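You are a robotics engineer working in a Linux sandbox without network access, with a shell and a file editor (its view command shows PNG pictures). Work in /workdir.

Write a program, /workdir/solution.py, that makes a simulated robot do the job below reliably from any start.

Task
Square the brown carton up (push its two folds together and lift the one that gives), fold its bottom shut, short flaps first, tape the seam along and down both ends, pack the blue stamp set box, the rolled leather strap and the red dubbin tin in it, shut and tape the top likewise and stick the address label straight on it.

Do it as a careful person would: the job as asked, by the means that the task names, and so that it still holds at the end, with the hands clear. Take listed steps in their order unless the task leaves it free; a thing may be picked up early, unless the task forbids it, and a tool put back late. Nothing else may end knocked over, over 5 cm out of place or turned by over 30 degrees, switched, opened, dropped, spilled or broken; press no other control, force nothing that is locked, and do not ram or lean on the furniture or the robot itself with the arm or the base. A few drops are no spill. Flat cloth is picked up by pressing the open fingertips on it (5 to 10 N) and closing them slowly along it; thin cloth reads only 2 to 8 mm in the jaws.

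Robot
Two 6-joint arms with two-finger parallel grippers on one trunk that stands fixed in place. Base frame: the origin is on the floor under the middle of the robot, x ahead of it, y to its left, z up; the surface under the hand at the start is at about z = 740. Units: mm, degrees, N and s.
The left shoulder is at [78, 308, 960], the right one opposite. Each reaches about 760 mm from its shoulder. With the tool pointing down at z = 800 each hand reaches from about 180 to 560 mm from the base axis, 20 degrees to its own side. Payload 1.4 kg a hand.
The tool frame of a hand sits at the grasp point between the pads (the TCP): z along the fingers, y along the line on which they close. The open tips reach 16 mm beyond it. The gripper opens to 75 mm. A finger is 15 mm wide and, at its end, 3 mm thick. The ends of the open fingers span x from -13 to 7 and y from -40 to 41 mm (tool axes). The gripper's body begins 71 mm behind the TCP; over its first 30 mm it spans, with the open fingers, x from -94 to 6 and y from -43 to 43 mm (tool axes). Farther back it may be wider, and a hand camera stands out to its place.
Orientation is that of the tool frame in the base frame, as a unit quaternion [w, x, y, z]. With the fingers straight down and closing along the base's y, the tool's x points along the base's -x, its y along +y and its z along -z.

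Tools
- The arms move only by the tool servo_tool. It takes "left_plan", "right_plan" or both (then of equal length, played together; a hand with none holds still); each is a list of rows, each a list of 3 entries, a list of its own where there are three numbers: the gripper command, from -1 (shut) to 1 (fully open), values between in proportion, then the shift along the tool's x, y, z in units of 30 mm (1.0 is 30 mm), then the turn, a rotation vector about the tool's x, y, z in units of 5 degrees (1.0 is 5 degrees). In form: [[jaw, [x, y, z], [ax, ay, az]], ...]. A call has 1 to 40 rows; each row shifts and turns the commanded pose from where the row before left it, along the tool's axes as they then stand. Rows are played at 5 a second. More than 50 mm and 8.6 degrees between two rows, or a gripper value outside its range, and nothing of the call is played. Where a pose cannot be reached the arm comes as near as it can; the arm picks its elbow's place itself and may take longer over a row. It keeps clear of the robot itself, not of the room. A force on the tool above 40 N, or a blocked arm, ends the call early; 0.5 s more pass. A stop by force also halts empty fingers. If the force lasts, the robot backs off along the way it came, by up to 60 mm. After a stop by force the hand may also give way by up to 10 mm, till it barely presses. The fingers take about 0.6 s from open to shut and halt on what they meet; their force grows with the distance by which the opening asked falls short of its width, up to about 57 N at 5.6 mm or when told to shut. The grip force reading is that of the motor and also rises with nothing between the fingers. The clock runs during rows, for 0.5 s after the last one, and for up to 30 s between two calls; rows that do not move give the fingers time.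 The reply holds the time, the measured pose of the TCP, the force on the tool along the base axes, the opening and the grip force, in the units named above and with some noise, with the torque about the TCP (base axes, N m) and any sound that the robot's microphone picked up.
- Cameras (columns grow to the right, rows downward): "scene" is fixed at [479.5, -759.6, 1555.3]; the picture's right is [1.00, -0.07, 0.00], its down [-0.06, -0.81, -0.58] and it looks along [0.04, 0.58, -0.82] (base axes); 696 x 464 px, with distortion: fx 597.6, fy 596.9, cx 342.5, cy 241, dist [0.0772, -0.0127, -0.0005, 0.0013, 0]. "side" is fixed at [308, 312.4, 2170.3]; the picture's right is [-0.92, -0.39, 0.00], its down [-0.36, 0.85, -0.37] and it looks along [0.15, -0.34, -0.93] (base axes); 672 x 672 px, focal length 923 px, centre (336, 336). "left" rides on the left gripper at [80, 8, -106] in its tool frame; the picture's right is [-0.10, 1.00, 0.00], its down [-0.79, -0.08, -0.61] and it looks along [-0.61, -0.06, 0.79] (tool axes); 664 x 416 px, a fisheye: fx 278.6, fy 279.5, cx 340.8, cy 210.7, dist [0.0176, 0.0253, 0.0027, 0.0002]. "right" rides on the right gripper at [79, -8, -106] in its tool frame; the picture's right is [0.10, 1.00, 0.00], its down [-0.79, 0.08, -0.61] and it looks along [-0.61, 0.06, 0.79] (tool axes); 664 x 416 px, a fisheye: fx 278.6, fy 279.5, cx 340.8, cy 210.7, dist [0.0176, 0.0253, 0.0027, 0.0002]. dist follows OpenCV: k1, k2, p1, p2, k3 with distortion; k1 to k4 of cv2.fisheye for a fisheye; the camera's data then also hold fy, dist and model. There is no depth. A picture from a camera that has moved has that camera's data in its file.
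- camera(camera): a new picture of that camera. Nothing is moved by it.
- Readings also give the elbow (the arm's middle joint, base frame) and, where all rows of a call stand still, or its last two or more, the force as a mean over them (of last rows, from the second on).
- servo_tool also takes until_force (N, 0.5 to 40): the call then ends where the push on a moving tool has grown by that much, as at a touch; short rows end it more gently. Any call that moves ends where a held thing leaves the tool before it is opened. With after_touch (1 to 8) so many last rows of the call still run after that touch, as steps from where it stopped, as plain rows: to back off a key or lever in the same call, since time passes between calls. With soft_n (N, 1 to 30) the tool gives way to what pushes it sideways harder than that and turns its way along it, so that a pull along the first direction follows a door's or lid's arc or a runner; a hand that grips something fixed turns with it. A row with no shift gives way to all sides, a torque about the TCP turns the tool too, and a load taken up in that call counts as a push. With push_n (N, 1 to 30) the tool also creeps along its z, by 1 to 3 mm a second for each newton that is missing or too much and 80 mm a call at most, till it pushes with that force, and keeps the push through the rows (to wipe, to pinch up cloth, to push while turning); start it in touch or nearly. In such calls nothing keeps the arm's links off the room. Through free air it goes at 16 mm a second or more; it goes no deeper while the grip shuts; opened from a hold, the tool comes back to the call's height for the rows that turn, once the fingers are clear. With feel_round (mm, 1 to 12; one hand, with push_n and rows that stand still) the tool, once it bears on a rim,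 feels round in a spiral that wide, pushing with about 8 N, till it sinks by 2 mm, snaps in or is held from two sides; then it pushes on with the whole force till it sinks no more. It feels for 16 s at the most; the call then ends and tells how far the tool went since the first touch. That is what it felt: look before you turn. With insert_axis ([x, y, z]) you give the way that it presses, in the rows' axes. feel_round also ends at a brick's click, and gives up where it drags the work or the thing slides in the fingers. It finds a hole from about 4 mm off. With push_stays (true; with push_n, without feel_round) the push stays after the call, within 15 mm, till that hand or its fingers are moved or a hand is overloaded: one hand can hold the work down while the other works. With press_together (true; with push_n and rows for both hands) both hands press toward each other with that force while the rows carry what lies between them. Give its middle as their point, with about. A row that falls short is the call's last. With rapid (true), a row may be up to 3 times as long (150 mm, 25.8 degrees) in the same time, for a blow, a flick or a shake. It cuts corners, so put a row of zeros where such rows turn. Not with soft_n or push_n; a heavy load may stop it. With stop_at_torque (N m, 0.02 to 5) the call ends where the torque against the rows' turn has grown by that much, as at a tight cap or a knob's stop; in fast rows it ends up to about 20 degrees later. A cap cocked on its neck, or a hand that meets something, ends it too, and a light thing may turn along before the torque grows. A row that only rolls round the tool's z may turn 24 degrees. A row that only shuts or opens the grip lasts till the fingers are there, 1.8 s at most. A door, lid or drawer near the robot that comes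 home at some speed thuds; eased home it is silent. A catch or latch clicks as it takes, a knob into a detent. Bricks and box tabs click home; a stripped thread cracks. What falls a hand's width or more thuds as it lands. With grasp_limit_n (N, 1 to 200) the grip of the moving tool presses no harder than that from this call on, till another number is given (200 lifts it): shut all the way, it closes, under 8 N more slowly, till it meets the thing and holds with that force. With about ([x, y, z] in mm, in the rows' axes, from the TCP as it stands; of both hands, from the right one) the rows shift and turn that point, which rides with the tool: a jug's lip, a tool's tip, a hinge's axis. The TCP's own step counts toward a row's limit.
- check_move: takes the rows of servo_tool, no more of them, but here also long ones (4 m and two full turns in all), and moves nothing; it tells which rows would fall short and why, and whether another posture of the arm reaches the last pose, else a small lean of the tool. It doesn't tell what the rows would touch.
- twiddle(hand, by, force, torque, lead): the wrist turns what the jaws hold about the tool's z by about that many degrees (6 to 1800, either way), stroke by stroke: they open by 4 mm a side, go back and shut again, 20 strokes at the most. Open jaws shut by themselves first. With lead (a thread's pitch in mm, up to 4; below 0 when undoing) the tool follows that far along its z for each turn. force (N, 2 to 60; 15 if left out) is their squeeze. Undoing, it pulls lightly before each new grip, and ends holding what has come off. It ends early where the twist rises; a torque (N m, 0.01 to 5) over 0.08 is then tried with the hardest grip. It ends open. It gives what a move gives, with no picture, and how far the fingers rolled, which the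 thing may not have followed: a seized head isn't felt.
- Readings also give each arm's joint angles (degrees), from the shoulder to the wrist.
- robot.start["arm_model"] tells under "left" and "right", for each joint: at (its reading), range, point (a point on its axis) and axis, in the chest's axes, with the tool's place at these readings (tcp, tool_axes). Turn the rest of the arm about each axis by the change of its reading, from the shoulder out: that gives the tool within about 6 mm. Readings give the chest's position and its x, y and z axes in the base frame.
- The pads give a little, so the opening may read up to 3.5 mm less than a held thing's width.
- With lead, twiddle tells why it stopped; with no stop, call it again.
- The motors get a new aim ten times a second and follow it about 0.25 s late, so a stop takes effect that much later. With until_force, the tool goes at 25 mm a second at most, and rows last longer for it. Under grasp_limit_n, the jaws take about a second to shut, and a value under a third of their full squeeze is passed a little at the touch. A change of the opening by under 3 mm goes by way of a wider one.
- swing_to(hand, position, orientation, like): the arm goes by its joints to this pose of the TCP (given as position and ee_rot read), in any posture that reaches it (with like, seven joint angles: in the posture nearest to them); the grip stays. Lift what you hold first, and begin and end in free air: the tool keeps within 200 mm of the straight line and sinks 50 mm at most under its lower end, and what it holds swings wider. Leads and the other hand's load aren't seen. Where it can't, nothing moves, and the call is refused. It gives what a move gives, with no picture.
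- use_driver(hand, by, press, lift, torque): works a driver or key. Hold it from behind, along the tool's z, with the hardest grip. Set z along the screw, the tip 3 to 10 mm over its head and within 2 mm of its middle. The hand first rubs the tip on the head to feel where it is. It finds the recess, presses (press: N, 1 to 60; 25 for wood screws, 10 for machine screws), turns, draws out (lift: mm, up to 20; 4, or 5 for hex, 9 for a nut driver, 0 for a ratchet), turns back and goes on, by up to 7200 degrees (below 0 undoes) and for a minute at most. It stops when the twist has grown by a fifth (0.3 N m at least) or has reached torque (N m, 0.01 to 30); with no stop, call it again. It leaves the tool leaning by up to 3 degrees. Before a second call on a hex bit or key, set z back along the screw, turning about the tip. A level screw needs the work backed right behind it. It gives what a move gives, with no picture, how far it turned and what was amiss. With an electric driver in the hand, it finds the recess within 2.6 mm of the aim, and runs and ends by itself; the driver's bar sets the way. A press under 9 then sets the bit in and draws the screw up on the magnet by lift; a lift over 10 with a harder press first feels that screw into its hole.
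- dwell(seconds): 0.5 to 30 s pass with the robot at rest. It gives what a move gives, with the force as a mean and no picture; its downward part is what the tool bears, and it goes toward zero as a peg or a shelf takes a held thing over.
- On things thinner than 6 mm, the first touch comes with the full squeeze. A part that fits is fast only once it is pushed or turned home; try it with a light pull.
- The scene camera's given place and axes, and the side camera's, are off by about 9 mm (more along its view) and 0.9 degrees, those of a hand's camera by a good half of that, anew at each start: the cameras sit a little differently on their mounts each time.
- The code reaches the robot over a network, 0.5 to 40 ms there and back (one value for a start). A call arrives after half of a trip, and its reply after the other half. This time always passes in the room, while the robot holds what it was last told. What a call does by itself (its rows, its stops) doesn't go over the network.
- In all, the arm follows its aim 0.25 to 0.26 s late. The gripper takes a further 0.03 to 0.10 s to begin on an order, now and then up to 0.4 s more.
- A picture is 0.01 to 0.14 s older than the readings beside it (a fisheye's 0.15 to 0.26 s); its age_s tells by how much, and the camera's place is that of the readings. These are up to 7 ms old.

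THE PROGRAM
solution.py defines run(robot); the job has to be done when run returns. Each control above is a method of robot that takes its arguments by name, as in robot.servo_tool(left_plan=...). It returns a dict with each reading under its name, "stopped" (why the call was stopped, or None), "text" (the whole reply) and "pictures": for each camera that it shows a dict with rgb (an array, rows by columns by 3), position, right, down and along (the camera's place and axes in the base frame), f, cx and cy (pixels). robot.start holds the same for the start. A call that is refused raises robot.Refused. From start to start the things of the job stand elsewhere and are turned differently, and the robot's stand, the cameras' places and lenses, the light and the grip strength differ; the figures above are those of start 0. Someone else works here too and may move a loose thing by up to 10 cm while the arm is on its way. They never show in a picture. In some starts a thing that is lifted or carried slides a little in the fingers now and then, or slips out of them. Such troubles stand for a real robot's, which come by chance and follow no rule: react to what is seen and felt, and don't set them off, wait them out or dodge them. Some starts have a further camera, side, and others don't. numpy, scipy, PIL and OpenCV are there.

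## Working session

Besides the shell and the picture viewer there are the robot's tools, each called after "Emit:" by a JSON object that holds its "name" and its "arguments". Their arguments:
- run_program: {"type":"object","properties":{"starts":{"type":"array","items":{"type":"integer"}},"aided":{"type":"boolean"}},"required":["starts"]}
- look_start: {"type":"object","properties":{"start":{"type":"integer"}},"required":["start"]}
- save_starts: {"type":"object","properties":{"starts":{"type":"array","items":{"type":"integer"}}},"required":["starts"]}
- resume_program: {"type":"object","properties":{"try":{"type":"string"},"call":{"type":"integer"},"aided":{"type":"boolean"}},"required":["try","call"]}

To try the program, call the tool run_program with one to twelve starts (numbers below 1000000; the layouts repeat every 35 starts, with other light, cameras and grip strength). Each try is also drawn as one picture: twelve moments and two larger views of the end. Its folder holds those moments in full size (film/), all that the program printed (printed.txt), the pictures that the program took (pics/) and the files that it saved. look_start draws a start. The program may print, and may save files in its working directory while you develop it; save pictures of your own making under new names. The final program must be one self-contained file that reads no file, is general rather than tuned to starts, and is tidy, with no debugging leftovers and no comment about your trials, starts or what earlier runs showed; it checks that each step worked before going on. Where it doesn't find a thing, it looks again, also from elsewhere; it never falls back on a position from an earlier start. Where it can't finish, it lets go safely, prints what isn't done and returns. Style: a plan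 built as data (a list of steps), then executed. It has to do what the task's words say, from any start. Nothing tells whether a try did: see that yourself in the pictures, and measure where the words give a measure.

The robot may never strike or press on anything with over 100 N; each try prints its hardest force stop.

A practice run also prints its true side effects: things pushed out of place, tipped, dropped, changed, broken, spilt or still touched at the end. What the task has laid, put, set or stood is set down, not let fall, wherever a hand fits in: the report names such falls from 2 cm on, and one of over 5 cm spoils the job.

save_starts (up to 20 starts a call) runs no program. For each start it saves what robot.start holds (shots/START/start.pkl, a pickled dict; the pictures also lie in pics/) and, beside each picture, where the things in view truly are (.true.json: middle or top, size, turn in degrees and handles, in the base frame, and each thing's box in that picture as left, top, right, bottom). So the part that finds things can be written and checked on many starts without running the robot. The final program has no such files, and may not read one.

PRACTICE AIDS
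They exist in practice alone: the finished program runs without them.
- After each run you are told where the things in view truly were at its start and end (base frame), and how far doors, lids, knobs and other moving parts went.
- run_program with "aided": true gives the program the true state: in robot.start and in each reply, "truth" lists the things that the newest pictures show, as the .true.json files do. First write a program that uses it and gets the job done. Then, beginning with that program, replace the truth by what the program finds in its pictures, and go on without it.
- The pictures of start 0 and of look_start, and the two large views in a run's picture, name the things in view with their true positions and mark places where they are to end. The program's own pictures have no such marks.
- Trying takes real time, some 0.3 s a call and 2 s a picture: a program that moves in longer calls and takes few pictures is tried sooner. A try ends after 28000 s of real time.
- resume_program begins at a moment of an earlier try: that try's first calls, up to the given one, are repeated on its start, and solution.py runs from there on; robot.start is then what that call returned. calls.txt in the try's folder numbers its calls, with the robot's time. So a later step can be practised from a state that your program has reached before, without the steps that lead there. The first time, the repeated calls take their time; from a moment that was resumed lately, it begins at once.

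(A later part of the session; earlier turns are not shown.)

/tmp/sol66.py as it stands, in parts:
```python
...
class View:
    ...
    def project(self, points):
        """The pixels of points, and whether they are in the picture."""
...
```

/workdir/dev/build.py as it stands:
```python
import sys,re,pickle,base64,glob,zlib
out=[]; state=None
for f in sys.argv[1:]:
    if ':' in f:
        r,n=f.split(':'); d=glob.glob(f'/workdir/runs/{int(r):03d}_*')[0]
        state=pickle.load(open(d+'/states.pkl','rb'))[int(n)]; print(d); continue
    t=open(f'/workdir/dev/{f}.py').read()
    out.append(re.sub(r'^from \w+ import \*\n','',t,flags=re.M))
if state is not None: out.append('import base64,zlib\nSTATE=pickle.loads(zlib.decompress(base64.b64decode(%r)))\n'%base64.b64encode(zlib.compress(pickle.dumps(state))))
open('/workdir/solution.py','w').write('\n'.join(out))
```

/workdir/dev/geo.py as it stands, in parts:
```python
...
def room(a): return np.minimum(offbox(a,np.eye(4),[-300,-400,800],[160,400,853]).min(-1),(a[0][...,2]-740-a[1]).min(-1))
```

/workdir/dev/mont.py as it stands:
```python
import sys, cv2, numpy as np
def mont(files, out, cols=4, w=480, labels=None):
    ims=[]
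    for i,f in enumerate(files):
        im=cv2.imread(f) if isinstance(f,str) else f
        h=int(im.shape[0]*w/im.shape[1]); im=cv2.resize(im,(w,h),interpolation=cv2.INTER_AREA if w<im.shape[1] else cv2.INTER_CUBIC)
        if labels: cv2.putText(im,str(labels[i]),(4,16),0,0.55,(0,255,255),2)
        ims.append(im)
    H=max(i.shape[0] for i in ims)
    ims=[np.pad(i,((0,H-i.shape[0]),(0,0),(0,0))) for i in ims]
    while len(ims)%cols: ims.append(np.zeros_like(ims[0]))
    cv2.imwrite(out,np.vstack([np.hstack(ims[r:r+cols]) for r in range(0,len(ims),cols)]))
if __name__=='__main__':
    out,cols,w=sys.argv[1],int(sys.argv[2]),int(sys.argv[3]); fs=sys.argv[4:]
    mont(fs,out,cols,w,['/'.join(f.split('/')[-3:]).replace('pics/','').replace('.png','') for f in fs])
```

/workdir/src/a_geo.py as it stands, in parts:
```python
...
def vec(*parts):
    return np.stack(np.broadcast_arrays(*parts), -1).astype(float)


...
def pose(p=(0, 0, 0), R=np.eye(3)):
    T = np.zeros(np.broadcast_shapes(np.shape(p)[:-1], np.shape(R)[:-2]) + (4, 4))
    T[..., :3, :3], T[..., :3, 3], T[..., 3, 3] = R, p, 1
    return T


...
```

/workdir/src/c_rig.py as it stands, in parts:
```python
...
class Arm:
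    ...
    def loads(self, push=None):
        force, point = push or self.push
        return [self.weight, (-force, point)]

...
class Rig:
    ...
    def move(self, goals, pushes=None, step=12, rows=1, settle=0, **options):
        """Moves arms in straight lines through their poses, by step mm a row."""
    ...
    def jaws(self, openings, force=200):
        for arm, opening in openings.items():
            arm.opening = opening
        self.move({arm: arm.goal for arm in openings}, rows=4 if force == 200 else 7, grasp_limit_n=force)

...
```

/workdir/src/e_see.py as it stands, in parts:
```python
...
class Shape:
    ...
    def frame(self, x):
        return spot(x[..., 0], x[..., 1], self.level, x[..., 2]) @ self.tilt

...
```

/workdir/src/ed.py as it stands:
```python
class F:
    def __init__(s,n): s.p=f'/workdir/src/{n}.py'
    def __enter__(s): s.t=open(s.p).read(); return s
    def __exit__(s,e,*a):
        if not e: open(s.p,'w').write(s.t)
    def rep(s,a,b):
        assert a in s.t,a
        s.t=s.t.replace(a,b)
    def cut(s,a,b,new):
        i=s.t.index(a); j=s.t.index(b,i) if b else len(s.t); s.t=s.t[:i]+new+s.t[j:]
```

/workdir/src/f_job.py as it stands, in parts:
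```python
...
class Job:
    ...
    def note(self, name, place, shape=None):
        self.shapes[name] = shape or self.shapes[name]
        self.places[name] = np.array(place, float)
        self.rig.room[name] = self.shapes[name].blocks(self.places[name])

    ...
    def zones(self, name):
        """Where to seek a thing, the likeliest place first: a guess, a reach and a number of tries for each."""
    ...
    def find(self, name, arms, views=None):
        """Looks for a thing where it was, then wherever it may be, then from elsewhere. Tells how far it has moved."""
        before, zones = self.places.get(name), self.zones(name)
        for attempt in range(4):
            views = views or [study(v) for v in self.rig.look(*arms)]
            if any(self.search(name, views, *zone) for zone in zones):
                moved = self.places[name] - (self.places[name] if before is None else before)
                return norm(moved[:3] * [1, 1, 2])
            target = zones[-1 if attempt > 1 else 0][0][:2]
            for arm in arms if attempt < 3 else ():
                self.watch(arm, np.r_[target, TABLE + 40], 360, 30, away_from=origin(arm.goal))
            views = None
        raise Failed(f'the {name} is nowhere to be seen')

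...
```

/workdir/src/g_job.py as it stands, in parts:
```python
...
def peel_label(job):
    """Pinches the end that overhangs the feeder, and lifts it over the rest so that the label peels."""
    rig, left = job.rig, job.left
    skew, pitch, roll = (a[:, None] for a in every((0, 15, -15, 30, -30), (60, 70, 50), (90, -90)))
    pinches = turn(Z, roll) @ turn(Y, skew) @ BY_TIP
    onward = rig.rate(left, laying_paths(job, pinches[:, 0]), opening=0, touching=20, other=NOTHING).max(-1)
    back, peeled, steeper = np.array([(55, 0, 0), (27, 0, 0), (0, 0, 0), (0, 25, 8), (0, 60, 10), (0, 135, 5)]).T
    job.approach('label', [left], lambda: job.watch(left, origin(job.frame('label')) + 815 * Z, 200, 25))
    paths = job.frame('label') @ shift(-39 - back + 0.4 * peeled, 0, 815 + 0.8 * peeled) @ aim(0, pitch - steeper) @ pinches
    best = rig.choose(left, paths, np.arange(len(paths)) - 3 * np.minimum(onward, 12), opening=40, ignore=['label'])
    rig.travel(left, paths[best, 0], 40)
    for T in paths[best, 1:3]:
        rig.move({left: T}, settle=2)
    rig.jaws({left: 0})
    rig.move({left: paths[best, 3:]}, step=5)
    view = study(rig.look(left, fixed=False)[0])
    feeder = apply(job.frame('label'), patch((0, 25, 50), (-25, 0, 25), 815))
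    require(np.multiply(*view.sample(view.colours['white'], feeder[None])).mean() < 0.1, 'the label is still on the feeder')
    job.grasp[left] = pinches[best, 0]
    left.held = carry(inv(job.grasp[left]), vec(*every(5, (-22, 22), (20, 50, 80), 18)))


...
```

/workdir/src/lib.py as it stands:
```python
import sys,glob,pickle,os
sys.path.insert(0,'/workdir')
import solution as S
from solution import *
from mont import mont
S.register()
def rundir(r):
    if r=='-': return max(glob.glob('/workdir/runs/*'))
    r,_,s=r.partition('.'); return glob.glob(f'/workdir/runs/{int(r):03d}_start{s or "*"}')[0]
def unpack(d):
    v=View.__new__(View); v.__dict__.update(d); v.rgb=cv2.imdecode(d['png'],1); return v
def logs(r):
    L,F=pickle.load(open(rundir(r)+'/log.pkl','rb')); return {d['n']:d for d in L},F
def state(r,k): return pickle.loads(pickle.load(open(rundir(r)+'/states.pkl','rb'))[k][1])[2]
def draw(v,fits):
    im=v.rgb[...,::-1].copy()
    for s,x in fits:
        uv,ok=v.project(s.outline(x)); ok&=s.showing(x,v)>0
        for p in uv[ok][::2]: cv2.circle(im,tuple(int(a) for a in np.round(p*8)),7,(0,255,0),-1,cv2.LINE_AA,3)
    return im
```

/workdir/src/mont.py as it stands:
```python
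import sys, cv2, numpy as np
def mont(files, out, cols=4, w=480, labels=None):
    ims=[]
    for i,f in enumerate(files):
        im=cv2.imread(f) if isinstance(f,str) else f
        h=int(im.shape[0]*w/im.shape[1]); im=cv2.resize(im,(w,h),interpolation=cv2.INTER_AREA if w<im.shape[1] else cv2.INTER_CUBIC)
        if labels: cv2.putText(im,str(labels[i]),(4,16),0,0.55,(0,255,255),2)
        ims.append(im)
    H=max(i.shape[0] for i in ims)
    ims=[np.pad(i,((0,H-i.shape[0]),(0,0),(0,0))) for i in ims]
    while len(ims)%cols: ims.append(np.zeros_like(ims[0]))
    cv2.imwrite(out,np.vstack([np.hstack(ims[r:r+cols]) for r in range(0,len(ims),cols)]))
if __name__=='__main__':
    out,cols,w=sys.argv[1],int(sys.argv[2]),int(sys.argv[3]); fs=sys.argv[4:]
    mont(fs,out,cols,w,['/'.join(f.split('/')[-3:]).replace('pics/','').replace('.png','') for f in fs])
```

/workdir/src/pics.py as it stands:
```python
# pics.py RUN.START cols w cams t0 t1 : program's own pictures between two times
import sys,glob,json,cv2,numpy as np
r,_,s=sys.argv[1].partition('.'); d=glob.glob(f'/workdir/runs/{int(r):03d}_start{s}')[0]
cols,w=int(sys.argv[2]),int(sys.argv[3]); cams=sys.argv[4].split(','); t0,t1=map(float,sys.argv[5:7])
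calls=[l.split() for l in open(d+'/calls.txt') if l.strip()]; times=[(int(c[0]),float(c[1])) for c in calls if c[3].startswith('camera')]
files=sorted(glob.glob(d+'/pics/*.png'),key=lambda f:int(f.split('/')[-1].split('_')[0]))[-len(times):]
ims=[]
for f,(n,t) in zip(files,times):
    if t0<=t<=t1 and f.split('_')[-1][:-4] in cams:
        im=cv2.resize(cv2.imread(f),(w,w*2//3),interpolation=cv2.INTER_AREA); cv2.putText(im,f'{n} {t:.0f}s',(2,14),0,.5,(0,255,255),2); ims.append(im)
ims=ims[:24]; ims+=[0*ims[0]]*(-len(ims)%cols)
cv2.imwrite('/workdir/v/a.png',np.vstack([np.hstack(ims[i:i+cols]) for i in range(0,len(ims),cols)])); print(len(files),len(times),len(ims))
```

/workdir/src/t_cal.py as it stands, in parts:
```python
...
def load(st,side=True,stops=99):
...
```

```bash
cd /workdir; cut -c1-200 runs/112_start1040/out.txt; cat src/tr.py | head -20; python3 src/pics.py 112.1040 4 330 left,scene 900 1000
```

```text
  see 635 label 683,162,-7 ev 95,98 
    638 peel_labe l e1,0,0,0,0,0 F-2,1,1 w40/0  | 519,-171,792 y-63 t90
    643 peel_labe l e-1,0,1,0,0,0 F-2,1,1 w40/0  | 519,-171,792 y-63 t90
    648 peel_labe l e3,-1,7,0,-2,0 F-2,1,3 w0/53  | 519,-171,792 y-63 t90
    653 peel_labe l e0,0,-2,1,0,-1 F0,0,-3 w0/54  | 519,-171,792 y-63 t90
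DONE 14 peel the label off call 660 t=915
# tr.py RUN name a b : truth of a thing over calls
from lib import *
L,F=logs(sys.argv[1]); last=None
for n,v in sorted(L.items()):
    if int(sys.argv[3])<=n<=int(sys.argv[4]):
        t=[(t['centre'],t.get('yaw'),t.get('tilt'),t.get('now')) for k,t in v['truth'].items() if k.endswith(sys.argv[2])]
        if t and t!=last: print(n,*t); last=tTraceback (most recent call last):
  File "/workdir/src/pics.py", line 11, in <module>
    ims=ims[:24]; ims+=[0*ims[0]]*(-len(ims)%cols)
                          ~~~^^^
IndexError: list index out of range
```

View /workdir/v/a.png

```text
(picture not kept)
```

```bash
cd /workdir && cat > /tmp/q.py <<'E'
import sys; sys.path.insert(0,'/workdir/src')
from lib import *
L,F=logs(sys.argv[1])
print([(n,e['name'][0]) for n,e in L.items()])
ims=[]
for n,e in L.items():
    if n>int(sys.argv[2]) and e['name'] in('scene','left'):
        v=unpack(e); uv=v.project(np.array([645,167,815.]))[0]; r=60 if e['name']=='scene' else 150
        M=np.array([[220/r,0,220-uv[0]*220/r],[0,220/r,165-uv[1]*220/r]]); im=cv2.warpAffine(v.rgb[...,::-1],M,(440,330),flags=cv2.INTER_CUBIC); cv2.putText(im,str(n),(2,14),0,.5,(0,255,255),2); ims.append(im)
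ims=ims[:6]
cv2.imwrite('v/a.png',np.vstack([np.hstack(ims[0::2]),np.hstack(ims[1::2])]))
E
python3 /tmp/q.py 112 638; grep -n "'label':" -A3 src/e_see.py; grep -n "BY_TIP =\|FINGERTIP =" src/*.py;  grep -h "peel_labe" runs/*/out.txt | grep "w0" | cut -c1-60 | head -40
```

```text
[(633, 'l'), (634, 's'), (635, 's'), (640, 'l'), (641, 'r'), (642, 's'), (645, 'l'), (646, 'r'), (647, 's'), (650, 'l'), (651, 'r'), (652, 's'), (655, 'l'), (656, 'r'), (657, 's'), (659, 'l')]
206:    'label': Shape([rim(57, 38, 815)], [('white', 40, patch((-20, 15, 50), (-30, 0, 30), 815)),
207-                                        ('dark', 40, np.r_[patch((-15, 20, 50), (-48, 48), 815), patch(68, (-25, 25), 815)])],
208-                   (-38, -62, TABLE), (86, 62, 817), (-60, -40, 811), (-36, 40, 817)),
209-}
src/a_geo.py:142:FINGERTIP = np.array([-2.0, 0, 16])
src/a_geo.py:143:BY_TIP = pose(-FINGERTIP)
    616 peel_labe l e0,-2,7,-1,-1,-1 F-1,1,3 w0/50
    617 peel_labe l e0,0,1,0,0,1 F0,-1,-2 w0/50
    687 peel_labe l e2,-1,0,0,0,0 F-1,2,1 w0/39
    688 peel_labe l e1,1,-1,0,0,0 F0,0,-1 w0/39
    713 peel_labe l e1,-2,-1,0,0,-1 F-4,-1,2 w0/38
    714 peel_labe l e1,0,-1,0,0,0 F1,-1,-2 w0/38
    740 peel_labe l e1,-2,0,0,0,0 F0,-1,0 w0/39
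    741 peel_labe l e-1,0,-2,1,0,0 F1,0,-2 w0/39
    622 peel_labe l e3,-1,6,-1,0,0 F-3,3,4 w0/50
    623 peel_labe l e0,1,0,0,0,0 F0,0,-2 w0/50
    616 peel_labe l e3,1,8,-2,-1,0 F-2,4,4 w0/50
    617 peel_labe l e-1,1,-2,0,0,0 F0,0,-1 w0/51
    599 peel_labe l e5,-1,7,0,-2,0 F-2,1,4 w0/54
    600 peel_labe l e1,1,0,1,0,0 F2,0,-2 w0/54
    562 peel_labe l e3,0,7,0,-2,0 F-2,0,4 w0/57
    563 peel_labe l e-2,-1,-2,0,0,0 F0,1,-1 w0/57
    618 peel_labe l e4,-1,6,0,-2,0 F-5,1,4 w0/50
    619 peel_labe l e-2,-1,2,0,0,0 F-1,0,-1 w0/50
    589 peel_labe l e2,-2,7,0,-2,1 F-4,0,6 w0/52
    590 peel_labe l e1,1,0,1,1,0 F0,-1,-2 w0/52
    559 peel_labe l e2,0,6,1,-2,1 F-2,0,4 w0/56
    560 peel_labe l e-1,0,-3,0,0,0 F0,0,-1 w0/56
    576 peel_labe l e3,-1,5,0,-1,0 F-3,1,3 w0/53
    577 peel_labe l e1,0,-3,0,0,-1 F0,0,-2 w0/53
    628 peel_labe l e4,-2,6,0,-2,0 F-3,-1,3 w0/51
    629 peel_labe l e0,-2,-2,0,0,-1 F-1,0,-1 w0/51
    616 peel_labe l e4,0,7,0,-1,0 F-5,1,6 w0/58
    617 peel_labe l e1,-3,-4,0,1,-1 F1,-1,-2 w0/58
    645 peel_labe l e2,0,4,0,-1,0 F-4,0,4 w0/57
    646 peel_labe l e-1,0,0,1,0,-1 F1,0,-2 w0/57
    590 peel_labe l e2,3,8,1,-2,1 F-6,-1,7 w0/54
    591 peel_labe l e0,1,-4,1,1,0 F0,1,-1 w0/54
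    577 peel_labe l e4,2,8,1,-1,0 F-6,2,8 w0/61
    578 peel_labe l e0,1,0,1,0,0 F-3,0,-1 w0/60
    636 peel_labe l e2,-2,7,-1,-1,0 F-1,2,5 w0/50 
    637 peel_labe l e1,-1,0,0,1,0 F0,1,-2 w0/50 
    606 peel_labe l e3,1,7,1,-1,1 F-4,-1,4 w0/55 
    607 peel_labe l e2,0,2,0,0,0 F-1,2,-1 w0/55 
    591 peel_labe l e2,-1,7,0,-1,0 F-4,0,5 w0/51 
    592 peel_labe l e0,-1,-1,0,0,-1 F0,1,-2 w0/50 
```

View /workdir/v/a.png

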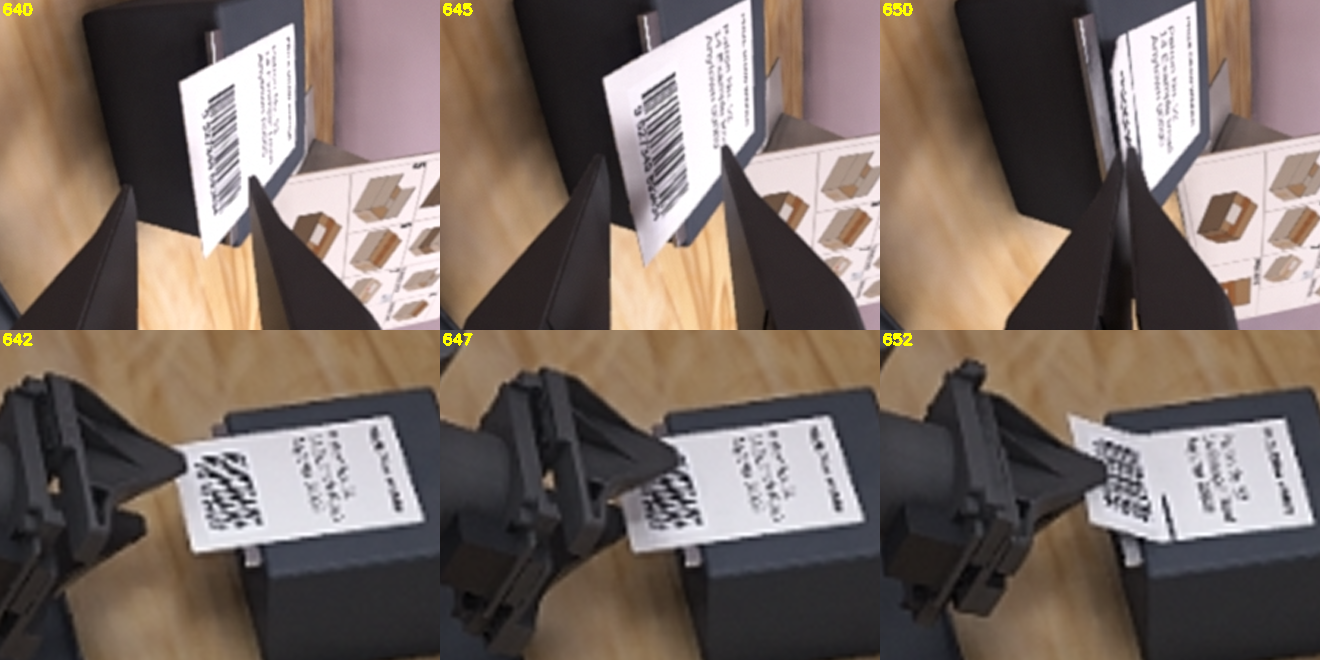

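```bash
cd /workdir/src && cat > _e.py <<'E'
from ed import *
with F('g_job') as f:
    f.rep('''    rig.jaws({left: 0})
    rig.move({left: paths[best, 3:]}, step=5)
''','''    with suppress(Failed):  # the slanting fingers bend the label's end up, so the hand rises with it as they shut
        rig.move({left: pose(job.frame('label')[:3, :3] @ (3, 0, 8)) @ left.goal}, openings={left: 0}, rows=7)
    rig.jaws({left: 0})
    rig.move({left: paths[best, 3:]}, step=5)
''')
E
python3 _e.py; cd ..; python3 src/build.py from=111.1040:14 trace=14-14 film=scene,left last=17; sed -n 135,216p src/e_see.py
```

```text
resume 111_start1040 629
    def evidence(self, x, views):
        """The share of the visible strokes that lie on edges, and how much of the colours' full score is reached."""
        hits = count = 1e-6
        outline, colour, full = self.outline(x[None]), np.zeros(len(self.marks)), np.zeros(len(self.marks))
        for view in views:
            showing = self.showing(x, view)
            plain = (np.multiply(*view.sample(view.open, outline[0])) * showing).mean(-1) > 0.8
            hits += (self.edge_fit(outline, view, 1, showing)[0] > 0.6)[plain].sum()
            count += plain.sum()
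            for k, (name, weight, points) in enumerate(self.marks):
                points = apply(self.frame(x[None]), points)
                colour[k] += weight * np.multiply(*view.sample(view.colours[name], points)).mean()
                full[k] += max(0.6 * weight, -0.4 * weight) * np.multiply(*view.sample(view.open, points)).mean()
        own = [weight > 0 for _, weight, _ in self.marks]  # the mere lack of a colour does not prove a thing
        return hits / (count + 1), min(colour.sum() / (full.sum() + 2), 0.3 + colour[own].sum() / (full[own].sum() + 2))


def brick(colour, half_width, height, level):
    marks = [(colour, 40, patch(np.array([-1, 1]) * (half_width - 6), (-49, -35, 35, 49), height))]
    return Shape([rim(half_width, 55, height)], marks, (-half_width, -55, 0), (half_width, 55, height), level=level)


def drum(colour, radius, height, level):
    marks = [(colour, 30, circle(radius - 8, height)), (colour, -30, circle(radius + 11, height))]
    return Shape([ring(radius, height)], marks, (-radius, -radius, 0), (radius, radius, height), level=level, turns=15)


def wheel(colour, radius, height, level):
    rims = [ring(radius, side * height / 2, radius)[..., ::-1] for side in (1, -1)]
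    marks = [(colour, 30, circle(radius - 8, 0, radius)[:, ::-1]), (colour, -30, circle(radius + 22, radius))]
    return Shape(rims, marks, (-height / 2, -radius, 0), (height / 2, radius, 2 * radius), level=level)


# Corners of the tape gun's handle, roll, roller end and side plate.
GUN_BOUNDS = (-154, -28, -18), (-20, -5, 18), (-10, -38, -29), (85, 60, 29), (85, -62, -29), (154, 0, 29), (-52, -35, -29), (0, 24, -26)


def lying_gun():
    edges = [ring(37.5, 23.5, 37, 11), ring(54, 24, 37, 11), rim(65, 10.5, 14, -88, -16.5)]
    marks = [('red', 30, circle(27, 26, 37, 11)), ('red', 40, patch(np.linspace(-140, -35, 6), (-22, -11), 10)),
             ('red', -20, circle(46, 26, 37, 11))]
    return Shape(edges, marks, *GUN_BOUNDS, level=769)


def upturned_gun():
    rims = np.concatenate([ring(54, -24, 37, 11), ring(37.5, -24, 37, 11)])
    plate = strokes(*vec((-45, -45, 58, 148, 90, -45), (-33, 22, 26, -48, -44, -33), -29))
    marks = [('red', 50, patch(np.linspace(-140, -55, 6), (-22, -11), -10)), ('red', 15, patch((22, 37, 52), 36, -24)),
             ('tan', -25, patch((-30, 0, 30, 60), (-22, 10), -29))]
    return Shape([rims[rims.mean(1)[:, 1] > 30], plate, rim(52, 10.5, -14, -101, -16.5)], marks, *GUN_BOUNDS, level=767, tilt=turn(X, 180))


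def standing_gun(side, slope, level):
    tilt = turn(Y, -slope) @ turn(X, 90 * side)
    rims = np.concatenate([ring(54, 24, 37, 11), ring(54, -24, 37, 11), ring(37.5, 24, 37, 11)])
    handle = strokes(*[(x, 9 * side - 16.5, z) for x, z in ((-30, 15), (-152, 15), (-152, -15), (-30, -15))])
    marks = [('red', 50, vec(*every(np.linspace(-145, -35, 6), 10 * side - 16.5, (-8, 8)))), ('red', 15, circle(27, 26, 37, 11)),
             ('red', -20, np.r_[vec(*every((17, 37, 57), 11 + 52 * side, (-12, 12))), circle(46, 26, 37, 11)])]
    return Shape([rims[apply(tilt, rims.mean(1) - (37, 11, 0))[:, 2] > -20], handle], marks, *GUN_BOUNDS, level=level, tilt=tilt)


TRAY = TABLE + 4
SHAPES = {
    'flat carton': Shape([rim(137, 206, 751, 0, -84)] + [strokes((52 * k, y, 753), (137 * k, y, 753)) for k in (1, -1) for y in (-44, -50)],
                         [('card', 60, patch((-110, -20, 20, 110), np.linspace(-265, 95, 6), 751))], (-137, -290, TABLE), (137, 122, 754)),
    'tape gun': lying_gun(),
    'stamp set box': brick('blue', 25, 36, TRAY),
    'dubbin tin': drum('red', 25, 40, TRAY),
    'leather strap': drum('leather', 25.5, 32, TRAY),
    'tray': Shape([rim(89, 84, 753)], [('tan', -40, patch((-75, 0, 75), (-70, 0, 70), 748)), ('dark', 20, rim(80, 75, 748)[:, 2])],
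                  (-90, -85, TABLE), (90, 85, 753)),
    'label': Shape([rim(57, 38, 815)], [('white', 40, patch((-20, 15, 50), (-30, 0, 30), 815)),
                                        ('dark', 40, np.r_[patch((-15, 20, 50), (-48, 48), 815), patch(68, (-25, 25), 815)])],
                   (-38, -62, TABLE), (86, 62, 817), (-60, -40, 811), (-36, 40, 817)),
}
STUCK_LABEL = Shape([rim(57, 38, 0)], [('white', 40, patch((-50, -15, 15, 50), (-33, 33), 0))], level=TABLE + 107)
# Other ways in which a thing may come to lie.
GUISES = {'tape gun': [standing_gun(-1, 23, 790), upturned_gun(), standing_gun(1, 7, 786), standing_gun(-1, 38, 780)],
          'stamp set box': [brick('blue', 25, 36, TABLE), brick('blue', 18, 50, TABLE + 1)],
          'dubbin tin': [drum('red', 25, 40, TABLE), wheel('red', 25, 40, TABLE + 1)],
          'leather strap': [drum('leather', 25.5, 32, TABLE), wheel('leather', 25.5, 32, TABLE + 1)]}
```

Emit:
{"name": "resume_program", "arguments": {"try": "110_start1040", "call": 629, "aided": true}}

```text
start 1040: the program ran to its end; ended at 987 s after 82 calls; force stops 0; side effects: none; picture: runs/113_start1040/film.png
truly, at the start (base frame, mm): brown carton middle [522.0, -31.0, 742.0], turned -92.0 degrees; blue stamp set box middle [514.0, 201.0, 762.0], turned -93.0 degrees; brown carton inside top [478.0, -30.0, 828.0], turned -92.0 degrees; rolled leather strap middle [428.0, 249.0, 760.0], turned -93.0 degrees; red dubbin tin middle [423.0, 164.0, 764.0], turned -93.0 degrees; address label middle [673.0, 170.0, 815.0], turned -97.0 degrees; brown carton front bottom flap middle [428.0, -28.0, 742.0], turned to 0.0 degrees (shut 90.0, open 0.0); brown carton left bottom flap middle [433.0, 7.0, 749.0], turned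 to 0.0 degrees (shut 90.0, open 0.0); brown carton back bottom flap middle [423.0, -198.0, 752.0], turned to 0.0 degrees (shut 90.0, open 0.0); brown carton right bottom flap middle [426.0, -233.0, 745.0], turned to -0.0 degrees (shut 90.0, open 0.0); brown carton left wall middle [523.0, 4.0, 749.0], turned to 2.0 degrees (shut 90.0, open 0.0); brown carton back wall middle [517.0, -201.0, 752.0], turned to 178.0 degrees (shut 90.0, open 0.0); brown carton right wall middle [516.0, -236.0, 745.0], turned to 2.0 degrees (shut 90.0, open 0.0); prize tray middle [468.0, 204.0, 746.0], turned -93.0 degrees; brown carton left top flap middle [613.0, 1.0, 749.0], turned to 0.0 degrees (shut 90.0, open 0.0); brown carton front top flap middle [616.0, -34.0, 742.0], turned to 0.0 degrees (shut 90.0, open 0.0)
truly, at the end (base frame, mm): brown carton middle [519.0, -172.0, 792.0], turned -63.0 degrees; address label middle [482.0, -195.0, 845.0], turned -155.0 degrees; brown carton back top flap middle [403.0, -231.0, 843.0], turned to 90.0 degrees (shut 90.0, open 0.0); brown carton front top flap middle [481.0, -191.0, 843.0], turned to 90.3 degrees (shut 90.0, open 0.0); brown carton right top flap middle [477.0, -282.0, 839.0], turned to 90.0 degrees (shut 90.0, open 0.0); brown carton left top flap middle [407.0, -141.0, 839.0], turned to 90.0 degrees (shut 90.0, open 0.0); brown carton back wall middle [365.0, -251.0, 792.0], turned to 90.6 degrees (shut 90.0, open 0.0); brown carton right wall middle [496.0, -320.0, 792.0], turned to 89.4 degrees (shut 90.0, open 0.0); brown carton left wall middle [387.0, -102.0, 792.0], turned to 89.4 degrees (shut 90.0, open 0.0); prize tray middle [468.0, 204.0, 746.0], turned -93.0 degrees; red tape gun middle [407.0, -560.0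, 769.0], turned 42.0 degrees
truly, parts that move: brown carton front bottom flap turns from 90 (shut) to 0 (open) degrees: 0 at the start, 0 to 90 on the way, 90 at the end; brown carton left bottom flap turns from 90 (shut) to 0 (open) degrees: 0 at the start, 0 to 0 on the way, 0 at the end; brown carton back bottom flap turns from 90 (shut) to 0 (open) degrees: 0 at the start, 0 to 90 on the way, 90 at the end; brown carton right bottom flap turns from 90 (shut) to 0 (open) degrees: -0 at the start, -0 to 89.7 on the way, 89.7 at the end; brown carton left wall turns from 90 (shut) to 0 (open) degrees: 2 at the start, 2 to 89.4 on the way, 89.4 at the end; brown carton back wall turns from 90 (shut) to 0 (open) degrees: 178 at the start, 90.6 to 178 on the way, 90.6 at the end; brown carton right wall turns from 90 (shut) to 0 (open) degrees: 2 at the start, 2 to 89.4 on the way, 89.4 at the end; brown carton left top flap turns from 90 (shut) to 0 (open) degrees: 0 at the start, 0 to 90 on the way, 90 at the end
```

```bash
cd /workdir; cut -c1-200 runs/113_start1040/out.txt; grep -n "def tape_seam" -B95 -A22 src/g_job.py | cut -d- -f2- | head -150
```

```text
  see 635 label 683,163,-7 ev 95,98 
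    638 peel_labe l e1,0,0,0,0,0 F-2,1,1 w40/0  | 519,-171,792 y-63 t90
    642 peel_labe l e-1,0,0,0,0,0 F-2,0,2 w40/0  | 519,-171,792 y-63 t90
    646 peel_labe l e1,-1,4,1,0,-1 F-1,1,0 w0/55  | 519,-171,792 y-63 t90
    650 peel_labe l e1,-1,3,0,0,-1 F0,0,0 w0/56  | 519,-171,792 y-63 t90
    654 peel_labe l e-1,0,-2,1,0,-1 F2,-1,-1 w0/55  | 519,-171,792 y-63 t90
DONE 14 peel the label off call 660 t=918
  see 668 carton 446,-215,26,-1,92,89,91,87 ev 68  | 519,-171,792 y-63 t90
DONE 15 lay the label on the top call 678 t=947
  see 684 carton 448,-215,26,-1,92,89,90,87 ev 63  | 519,-172,792 y-63 t90
DONE 16 press the label down call 705 t=983
  see 710 carton 447,-216,26,-1,93,89,90,87 ev 70  | 519,-172,792 y-63 t90
  spy label 0.96 3,-1,1,0,0,-1
DONE 17 see that the label sits straight call 711 t=988
    put_carton(job, job.shapes['carton'], place)
    box = slant = None

    def fork(fold, force, across=21, opening=75):
        return on_flap(box, LEFT, fold, 47, -across, aim(-90, 71) @ shift(-5, opening / 2 + 2, -15), force)

    def tip(fold, force, yaw, pitch):
        return on_flap(box, RIGHT, fold, 54, 30, aim(yaw + 0.17 * fold, pitch + 0.11 * fold, 6) @ BY_TIP, force)

    def shorts(fold, force):
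        return {left: fork(fold, force), right: tip(fold, force, *slant)}

    def near(fold, force):
        return on_flap(box, NEAR, fold, 64, -28, aim(18, 62 - 0.3 * fold, 38) @ BY_TIP, force)

    def astride(fold, force):
        return on_flap(box, FAR, fold, 50, 76, aim(-90, 74 - 0.2 * fold) @ shift(-3, -39, -15), force)

    def folded(*folds):
        job.note('carton', np.r_[job.places['carton'][:3], 0, folds])

    def come():
        nonlocal box, slant
        box, slants = job.frame('carton'), vec(*every((28, 22, 16, 10), (48, 54, 60, 66)))
        ways = np.stack([tip(fold, force, *slants.T)[0] for fold, force in ((-18, 0), (0, 0), (30, 1), (60, 1), (94, 1))], 1)
        context = dict(ignore=['carton'], also=rig.room['carton'][4:7:2], opening=0, other=NOTHING)
        slant = slants[rig.choose(right, ways, norm(slants - slants[0]) / 3, **context)]
        for (arm, (T, _)), opening in zip(shorts(-18, 0).items(), (75, 0)):
            rig.travel(arm, T, opening)
    job.approach('carton', rig.arms, come)
    press(job, shorts(0, 0), settle=1)
    for fold, force in ((0, 0.2), (18, 4.5), (37, 5.5), (56, 5.5), (75, 5.5), (94, 4.5)):
        press(job, shorts(fold, force), step=6, settle=fold > 0)
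    require(max(left.above, right.above) < 8, 'the short flaps are not down')
    press(job, {left: fork(94, 3.5, WIDE - 7, 10)}, openings={left: 10}, rows=9)
    hinge = box @ shift(WIDE, 0, HINGES[FAR])
    rig.move({left: hinge @ turn(Y, -np.linspace(12, 48, 4)) @ inv(hinge) @ left.goal})
    folded(42, 90, 0, 90)
    rig.move({right: shift(z=22) @ right.goal}, {right: NO_FORCE})
    rig.travel(right, pose(-20 * box[:3, 0]) @ near(0, 0)[0])
    for fold, force in ((0, 0.2), (18, 4.5), (37, 6), (56, 6.5), (74, 7), (90, 12)):
        press(job, {right: near(fold, force), left: (left.goal, (-force * cos(fold) * box[:3, 0] - 3.5 * Z, left.push[1]))}, step=6)
    require(right.above < 9, 'the near flap is not down')
    rig.move({left: shift(z=16) @ left.goal}, {left: NO_FORCE}, openings={left: 36})
    rig.move({left: left.goal @ shift(z=-110)}, step=20)
    folded(20, 90, 90, 90)
    job.search('carton', [study(v) for v in rig.look(left, right)], job.places['carton'], (28, 22, 14, 0, 25, 0, 0, 0), least=0.28)
    box, rest = job.frame('carton'), job.places['carton'][4 + FAR]
    rig.travel(left, astride(rest, 0)[0] @ shift(z=-70), 75)
    for fold, force in ((rest, 0), (rest + 18, 5), (62, 8), (77, 8), (90, 12)):
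        press(job, {left: astride(fold, force)}, step=7)
    rig.move({right: shift(z=30) @ right.goal}, {right: NO_FORCE, left: -13 * Z})
    folded(90, 90, 90, 90)
    require(left.above < 9, 'the long flaps are not down')


# The roller's way: place along the seam, height over the top, the gun's lean, and its push along and up.
TAPE_START = [(-165, -55, -15, 0, 0), (-146, -55, -15, 0, 0)]
TAPE_TAKE = [(-136, -55, -15, 5.3, 0), (-136, -36, -15, 5.3, 0)]
TAPE_FIRST_END = [(-136, -12, -15, 5.3, 0), (-137, 3, -14, 1.5, 0)]
TAPE_FIRST_HALF = [(-110, 12, -4, 0.5, -5), (-90, 12, 0, 0.5, -8), (-50, 12, 4, 0.5, -8), (-10, 12, 8, 0.5, -8)]
TAPE_SECOND_HALF = [(50, 12, 22, 0, -9), (112, 12, 37, 0, -9), (126, 11, 41, 0, -10), (135, 6, 44, 0, -3)]
TAPE_CORNER = [(136, -17, 48, -6, 0), (136, -36, 48, -6, 0)]
TAPE_LAST_END = [(136, -55, 48, -6, 0)]
TAPE_CUT = [(138, -55, 30, -4, 0), (142, -55, 15, -3, 0), (175, -45, 10, 0, 0), (180, 50, 10, 0, 0)]


def roller(job, grasp, along, height, lean, forward, upward):
    """The right hand's pose and push at a stop on the roller's way. Pressing with the gun leant over, the wrist gives sideways."""
    box = job.frame('carton')
    gun = box @ shift(-upward * lean / 50, along, TOP + height) @ turn(X, -lean) @ turn(Y, -90) @ turn(Z, 180) @ pose(-ROLLER)
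    return gun @ grasp, (box[:3, :3] @ (0, forward, upward), apply(inv(grasp), ROLLER))


def seam_in_reach(job, slack):
    way = [roller(job, TAPING_GRASPS[0], *stop)[0] for stop in TAPE_START + TAPE_FIRST_HALF + TAPE_LAST_END + TAPE_CUT]
    return job.right.chain.slack(job.right.joints(np.array(way))).min() > slack


def hold_flaps(job):
    """Presses the creased long flaps down again, with a finger of the left hand on each."""
    rig, left = job.rig, job.left
    job.note('carton', np.r_[job.places['carton'][:4], 52, 88, 52, 88])
    job.find_carton()
    if not seam_in_reach(job, 10):
        shove_carton(job, 50)
        job.find_carton()
    hold = job.frame('carton') @ shift(0, 76, TOP + 1) @ aim(-90, 56) @ BY_TIP
    rig.travel(left, shift(z=75) @ hold, 75, settle=1)
    rig.move({left: shift(z=40) @ hold})
    rig.move({left: hold}, {left: -13 * Z}, step=5)
    job.note('carton', np.r_[job.places['carton'][:4], [90] * 4])
    require(left.above < 9, 'the long flaps are not down')


116:def tape_seam(job):
    rig, left, right = job.rig, job.left, job.right

    def roll(way, **options):
        """Tells what is heard on the way: tape rips off the roll, and snaps where a strip ends."""
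        rig.heard = ''
        for stop in way:
            press(job, {right: roller(job, job.grasp[right], *stop)}, step=6, **options)
            require(right.astray @ seam > -28, 'the tape gun is caught')
        return rig.heard

    def climb_edge():
        """The roller must be over the top before it is pressed down."""
        for height in (19, 25, 31):
            roll([(-136, height, -10, 0, 0)], settle=2)
            roll([(-112, height, -5, 0, 0)], settle=1)
            if norm(right.astray) < 7:
                return
        raise Failed('the roller is caught on the edge')

    def feel_wall(stop, outward):
        """Presses the roller on an end wall, and notes the carton where that is felt."""
        heard = roll([stop])
```

```bash
cd /workdir/src && cat > _e.py <<'E'
from ed import *
with F('f_job') as f:
    f.rep('''        for attempt in range(4):
            views = views or''','''        likeliest, middle, aside = zones[0][0][:2], zones[-1][0][:2], vec(0, 0.6 * zones[-1][1][1])
        for target in (likeliest, middle - aside, likeliest, middle, middle + aside, None):
            views = views or''')
    f.rep('''            target = zones[-1 if attempt > 1 else 0][0][:2]
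            for arm in arms if attempt < 3 else ():''','''            for arm in arms if target is not None else ():''')
E
python3 _e.py; cd ..; python3 src/build.py; cat > /tmp/q2.py <<'E'
import sys; sys.path.insert(0,'/workdir/src')
from lib import *
d=rundir('111'); St=pickle.load(open(d+'/states.pkl','rb'))
k,n,job=pickle.loads(St[5][1])
job.note('carton',(483,-244,31,2,90,90,90,90))
job.note('tape gun',(582,-478,118)); del job.rig.room['tape gun']
job.fresh=True
St[50]=(225,pickle.dumps((5,225,job))); pickle.dump(St,open(d+'/states.pkl','wb'))
E
python3 /tmp/q2.py; python3 src/build.py from=111.1040:50 last=5 retry=1; sed -n '/^def tape_seam/,/^def ease_of/p' src/g_job.py | tail -n +22 | head -75
```

```text
resume 111_start1040 225
        """Presses the roller on an end wall, and notes the carton where that is felt."""
        heard = roll([stop])
        job.places['carton'][:2] += np.clip(right.astray @ outward, -16, 0) * outward[:2]
        return heard

    def start_strip():
        """The tape takes only if the roller is on the middle of the wall."""
        for across in (0, 6, -6, 0):
            job.places['carton'][:2] += across * job.frame('carton')[:2, 0]
            press(job, {right: roller(job, job.grasp[right], *TAPE_START[1])}, settle=3)
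            if 'rip' in feel_wall(TAPE_TAKE[0], -seam) + roll(TAPE_TAKE[1:]):
                return feel_wall(TAPE_FIRST_END[0], -seam) + roll(TAPE_FIRST_END[1:])
            roll(TAPE_START[:1])
            job.search('carton', [study(v) for v in rig.look(left)], job.places['carton'], (20, 20, 8, 0, 0, 0, 0, 0))
        raise Failed('the tape does not take')

    def round_corner():
        """The roller must pass outside the ledge where the end wall meets the flaps, and stay under it."""
        heard = ''
        for along in (143, 153, 163):
            heard += roll([(along, 2, 46, 0, 0)]) + roll([(along, -17, 48, 0, 0)], settle=2)
            if right.above < 6:
                heard += feel_wall(TAPE_CORNER[0], seam)
                if right.above < 11:
                    return heard + roll(TAPE_CORNER[1:])
        raise Failed('the roller is caught on the edge')
    bring_gun(job, GUN_STAND)
    if not left.push[0].any():
        hold_flaps(job)
    rig.move({}, {left: -19 * Z})  # only this keeps the carton from sliding away from the roller
    job.watch(right, origin(job.frame('carton')), 330, 45)
    job.find('carton', [right])
    require(seam_in_reach(job, 5), 'the carton has slid out of reach')
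    seam = job.frame('carton')[:3, 1]
    take_gun(job, TAPING_GRASPS)
    rig.travel(right, roller(job, job.grasp[right], *TAPE_START[0])[0], step=30)
    check_gun(job)
    heard = start_strip()
    climb_edge()
    heard += roll(TAPE_FIRST_HALF)
    holds = job.frame('carton') @ shift(66, 78, TOP + 3) @ aim(np.arange(-112, -91, 5), 61, -42) @ BY_TIP
    hold = holds[np.argmax(np.minimum(left.chain.slack(left.joints(shift(z=30) @ holds)), 5))]
    rig.move({left: [shift(z=30) @ left.goal, shift(z=30) @ hold]}, {left: NO_FORCE}, openings={left: 0})
    rig.move({left: hold}, {left: -14 * Z}, step=6)
    heard += roll(TAPE_SECOND_HALF) + round_corner()
    require('snap' in roll(TAPE_LAST_END + TAPE_CUT), 'the tape is not cut')
    rig.move({left: shift(z=40) @ hold}, {left: NO_FORCE})
    lay_gun(job, GUN_STAND)
    require(heard.count('rip') > 8 and 'snap' not in heard, 'the tape is not in one piece')
    require(not bare_spots(job).any(), 'the tape does not cover the seam and both ends')


def bare_spots(job):
    """For spots along the seam and down both ends: whether they are seen without glare, and no more orange than the card beside them."""
    box, spots = job.frame('carton'), vec(0, [-LONG - 2, -105, -35, 35, 105, LONG + 2], TOP - np.array([30, 0, 0, 0, 0, 30]))
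    for arm, side in zip(job.rig.arms, (1, -1)):
        job.watch(arm, apply(box, (0, side * LONG, TOP - 20)), 270, 45, side * box[:3, 1])
    views = [study(v) for v in job.rig.look(*job.rig.arms)]
    job.find('carton', job.rig.arms, views)
    box, seen, taped = job.frame('carton'), False, False
    points = np.stack([apply(box, spots + across * X) for across in (-55, -10, 10, 55)])
    for view in views:
        facing = (unit(apply(inv(box), origin(view.T)) - spots) * [-Y, Z, Z, Z, Z, Y]).sum(-1) > 0.25
        plain = facing & (np.multiply(*view.sample(view.open * (view.rgb[..., 0] < 235), points)) > 0.9).all(0)
        tint = view.sample(view.tint, points)[0]
        seen, taped = seen | plain, taped | plain & (tint[1:3].mean(0) > 1.18 * tint[::3].mean(0))
    return seen & ~taped


# ----------------------------------------------------------------------------------------------------- packing

# For each of the goods: the hand's pitches, and its berth across and along the carton.
BERTHS = {'stamp set box': ((0, -8, 8), 36, (0, -14, 14)), 'leather strap': ((16, 22), -34, (-44, -40, -36, -32)),
          'dubbin tin': ((-12, -18), -34, (44, 40, 36, 32))}
CARTON_FLOOR = TABLE + 8
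```

Emit:
{"name": "resume_program", "arguments": {"try": "111_start1040", "call": 225, "aided": true}}

```text
start 1040: the program ran to its end; ended at 508 s after 113 calls; force stops 0; side effects: none; picture: runs/114_start1040/film.png
truly, at the start (base frame, mm): brown carton middle [522.0, -31.0, 742.0], turned -92.0 degrees; blue stamp set box middle [514.0, 201.0, 762.0], turned -93.0 degrees; brown carton inside top [478.0, -30.0, 828.0], turned -92.0 degrees; rolled leather strap middle [428.0, 249.0, 760.0], turned -93.0 degrees; red dubbin tin middle [423.0, 164.0, 764.0], turned -93.0 degrees; address label middle [673.0, 170.0, 815.0], turned -97.0 degrees; brown carton front bottom flap middle [428.0, -28.0, 742.0], turned to 0.0 degrees (shut 90.0, open 0.0); brown carton left bottom flap middle [433.0, 7.0, 749.0], turned to 0.0 degrees (shut 90.0, open 0.0); brown carton back bottom flap middle [423.0, -198.0, 752.0], turned to 0.0 degrees (shut 90.0, open 0.0); brown carton right bottom flap middle [426.0, -233.0, 745.0], turned to -0.0 degrees (shut 90.0, open 0.0); brown carton left wall middle [523.0, 4.0, 749.0], turned to 2.0 degrees (shut 90.0, open 0.0); brown carton back wall middle [517.0, -201.0, 752.0], turned to 178.0 degrees (shut 90.0, open 0.0); brown carton right wall middle [516.0, -236.0, 745.0], turned to 2.0 degrees (shut 90.0, open 0.0); prize tray middle [468.0, 204.0, 746.0], turned -93.0 degrees; brown carton left top flap middle [613.0, 1.0, 749.0], turned to 0.0 degrees (shut 90.0, open 0.0); brown carton front top flap middle [616.0, -34.0, 742.0], turned to 0.0 degrees (shut 90.0, open 0.0)
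truly, at the end (base frame, mm): brown carton middle [403.0, -282.0, 876.0], turned -58.0 degrees; blue stamp set box middle [514.0, 201.0, 762.0], turned -93.0 degrees; brown carton inside top [477.0, -236.0, 921.0], turned -58.0 degrees; rolled leather strap middle [428.0, 249.0, 760.0], turned -93.0 degrees; red dubbin tin middle [423.0, 164.0, 764.0], turned -93.0 degrees; address label middle [673.0, 170.0, 815.0], turned -97.0 degrees; brown carton front bottom flap middle [432.0, -264.0, 953.0], turned to 53.0 degrees (shut 90.0, open 0.0); brown carton right bottom flap middle [521.0, -305.0, 924.0], turned to 88.9 degrees (shut 90.0, open 0.0); brown carton front top flap middle [404.0, -281.0, 783.0], turned to 1.9 degrees (shut 90.0, open 0.0); brown carton right wall middle [542.0, -342.0, 876.0], turned to 87.9 degrees (shut 90.0, open 0.0); brown carton left bottom flap middle [436.0, -172.0, 924.0], turned to 88.9 degrees (shut 90.0, open 0.0); brown carton back bottom flap middle [524.0, -214.0, 953.0], turned to 53.0 degrees (shut 90.0, open 0.0); brown carton right top flap middle [541.0, -342.0, 787.0], turned to 1.2 degrees (shut 90.0, open 0.0); brown carton left wall middle [414.0, -135.0, 876.0], turned to 87.9 degrees (shut 90.0, open 0.0); prize tray middle [468.0, 204.0, 746.0], turned -93.0 degrees; brown carton back wall middle [554.0, -196.0, 876.0], turned to 92.1 degrees (shut 90.0, open 0.0)
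truly, parts that move: brown carton front bottom flap turns from 90 (shut) to 0 (open) degrees: 0 at the start, 0 to 90.3 on the way, 53 at the end; brown carton left bottom flap turns from 90 (shut) to 0 (open) degrees: 0 at the start, 0 to 96 on the way, 88.9 at the end; brown carton back bottom flap turns from 90 (shut) to 0 (open) degrees: 0 at the start, 0 to 90.3 on the way, 53 at the end; brown carton right bottom flap turns from 90 (shut) to 0 (open) degrees: -0 at the start, -0 to 101.1 on the way, 88.9 at the end; brown carton left wall turns from 90 (shut) to 0 (open) degrees: 2 at the start, 2 to 135 on the way, 87.9 at the end; brown carton back wall turns from 90 (shut) to 0 (open) degrees: 178 at the start, 45 to 178 on the way, 92.1 at the end; brown carton right wall turns from 90 (shut) to 0 (open) degrees: 2 at the start, 2 to 135 on the way, 87.9 at the end; brown carton left top flap turns from 90 (shut) to 0 (open) degrees: 0 at the start, 0 to 0 on the way, 0 at the end
```

```bash
cd /workdir; cut -c1-200 runs/114_start1040/out.txt | head -60; python3 src/tr.py 114 "tape gun" 0 999
```

```text
  see 231 tape gun 562,-494,110 ev 0,-38 6,-33 0,-79 3,-34 7,-33 NO
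  see 231 tape gun 474,-605,32 ev 4,-31 4,-25 17,30 0,-25 4,-27 NO
  see 231 tape gun 661,-755,-31 ev 29,30 41,-32 29,30 30,-31 22,-31 NO
  see 236 tape gun 581,-464,115 ev 0,-36 4,-35 0,-73 6,-35 4,-35 NO
  see 236 tape gun 459,-608,-17 ev 0,-27 0,-30 0,-18 12,-19 3,-30 NO
  see 236 tape gun 517,-654,-34 ev 23,-21 29,-33 18,-29 33,-27 26,-33 NO
  see 241 tape gun 597,-488,113 ev 0,-35 2,-35 0,-69 6,-35 2,-35 NO
  see 241 tape gun 508,-622,100 ev 3,-13 32,-30 0,-21 50,-32 39,-34 NO
  see 241 tape gun 491,-764,180 ev 4,19 37,-34 21,26 37,-35 42,77 
  see 246 tape gun 471,-823,215 ev 23,29 29,71 7,74 16,56 21,65 
  see 251 tape gun 491,-836,211 ev 20,-14 11,-19 10,4 0,-16 0,-34 NO
  see 251 tape gun 599,-910,110 ev 26,54 35,59 10,96 29,57 38,51 
Could not tape the bottom: the right hand has no room to work.
  see 270 tape gun 543,-803,109 ev 20,-38 40,-42 21,-22 17,-34 50,-35 NO
  see 270 tape gun 628,-768,117 ev 12,78 22,86 14,84 20,78 21,81 NO
  see 270 tape gun 627,-767,117 ev 12,79 22,86 5,90 19,68 13,78 NO
  see 275 tape gun 540,-807,116 ev 16,0 4,-24 5,-2 0,-24 0,-21 NO
  see 275 tape gun 575,-697,107 ev 37,73 26,72 23,67 25,73 52,96 
  see 288 tape gun 500,-628,104 ev 11,-26 36,-26 14,-62 26,-34 48,-26 NO
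  see 288 tape gun 361,-523,7 ev 0,-5 4,-25 36,-33 10,-8 0,-25 NO
  see 288 tape gun 358,-502,-27 ev 0,-5 70,-31 23,-25 45,-29 50,-27 NO
  see 293 tape gun 498,-644,99 ev 27,78 40,94 5,48 21,48 33,96 
  see 301 tape gun 528,-624,92 ev 25,-13 7,19 4,3 3,10 11,57 NO
  see 301 tape gun 505,-643,91 ev 23,39 67,60 25,93 33,55 26,70 
  see 309 tape gun 575,-659,91 ev 3,22 21,49 0,30 12,38 17,34 NO
  see 309 tape gun 616,-651,62 ev 93,97 
Could not tape the bottom: the right hand has no room to work.
Could not tape the bottom: the right hand has no room to work.
Could not tape the bottom: the right hand has no room to work.
Could not tape the bottom: the right hand has no room to work.
FAIL 333 Failed('gave up') ['require:26']
229 ([557.0, -707.0, 776.0], 120.0, 106, None)
249 ([557.0, -708.0, 776.0], 120.0, 106, None)
268 ([566.0, -691.0, 783.0], 102.0, 90, None)
273 ([567.0, -694.0, 781.0], 101.0, 90, None)
286 ([502.0, -641.0, 785.0], 103.0, 90, None)
299 ([507.0, -636.0, 785.0], 93.0, 90, None)
307 ([613.0, -643.0, 769.0], 63.0, 0, None)
```

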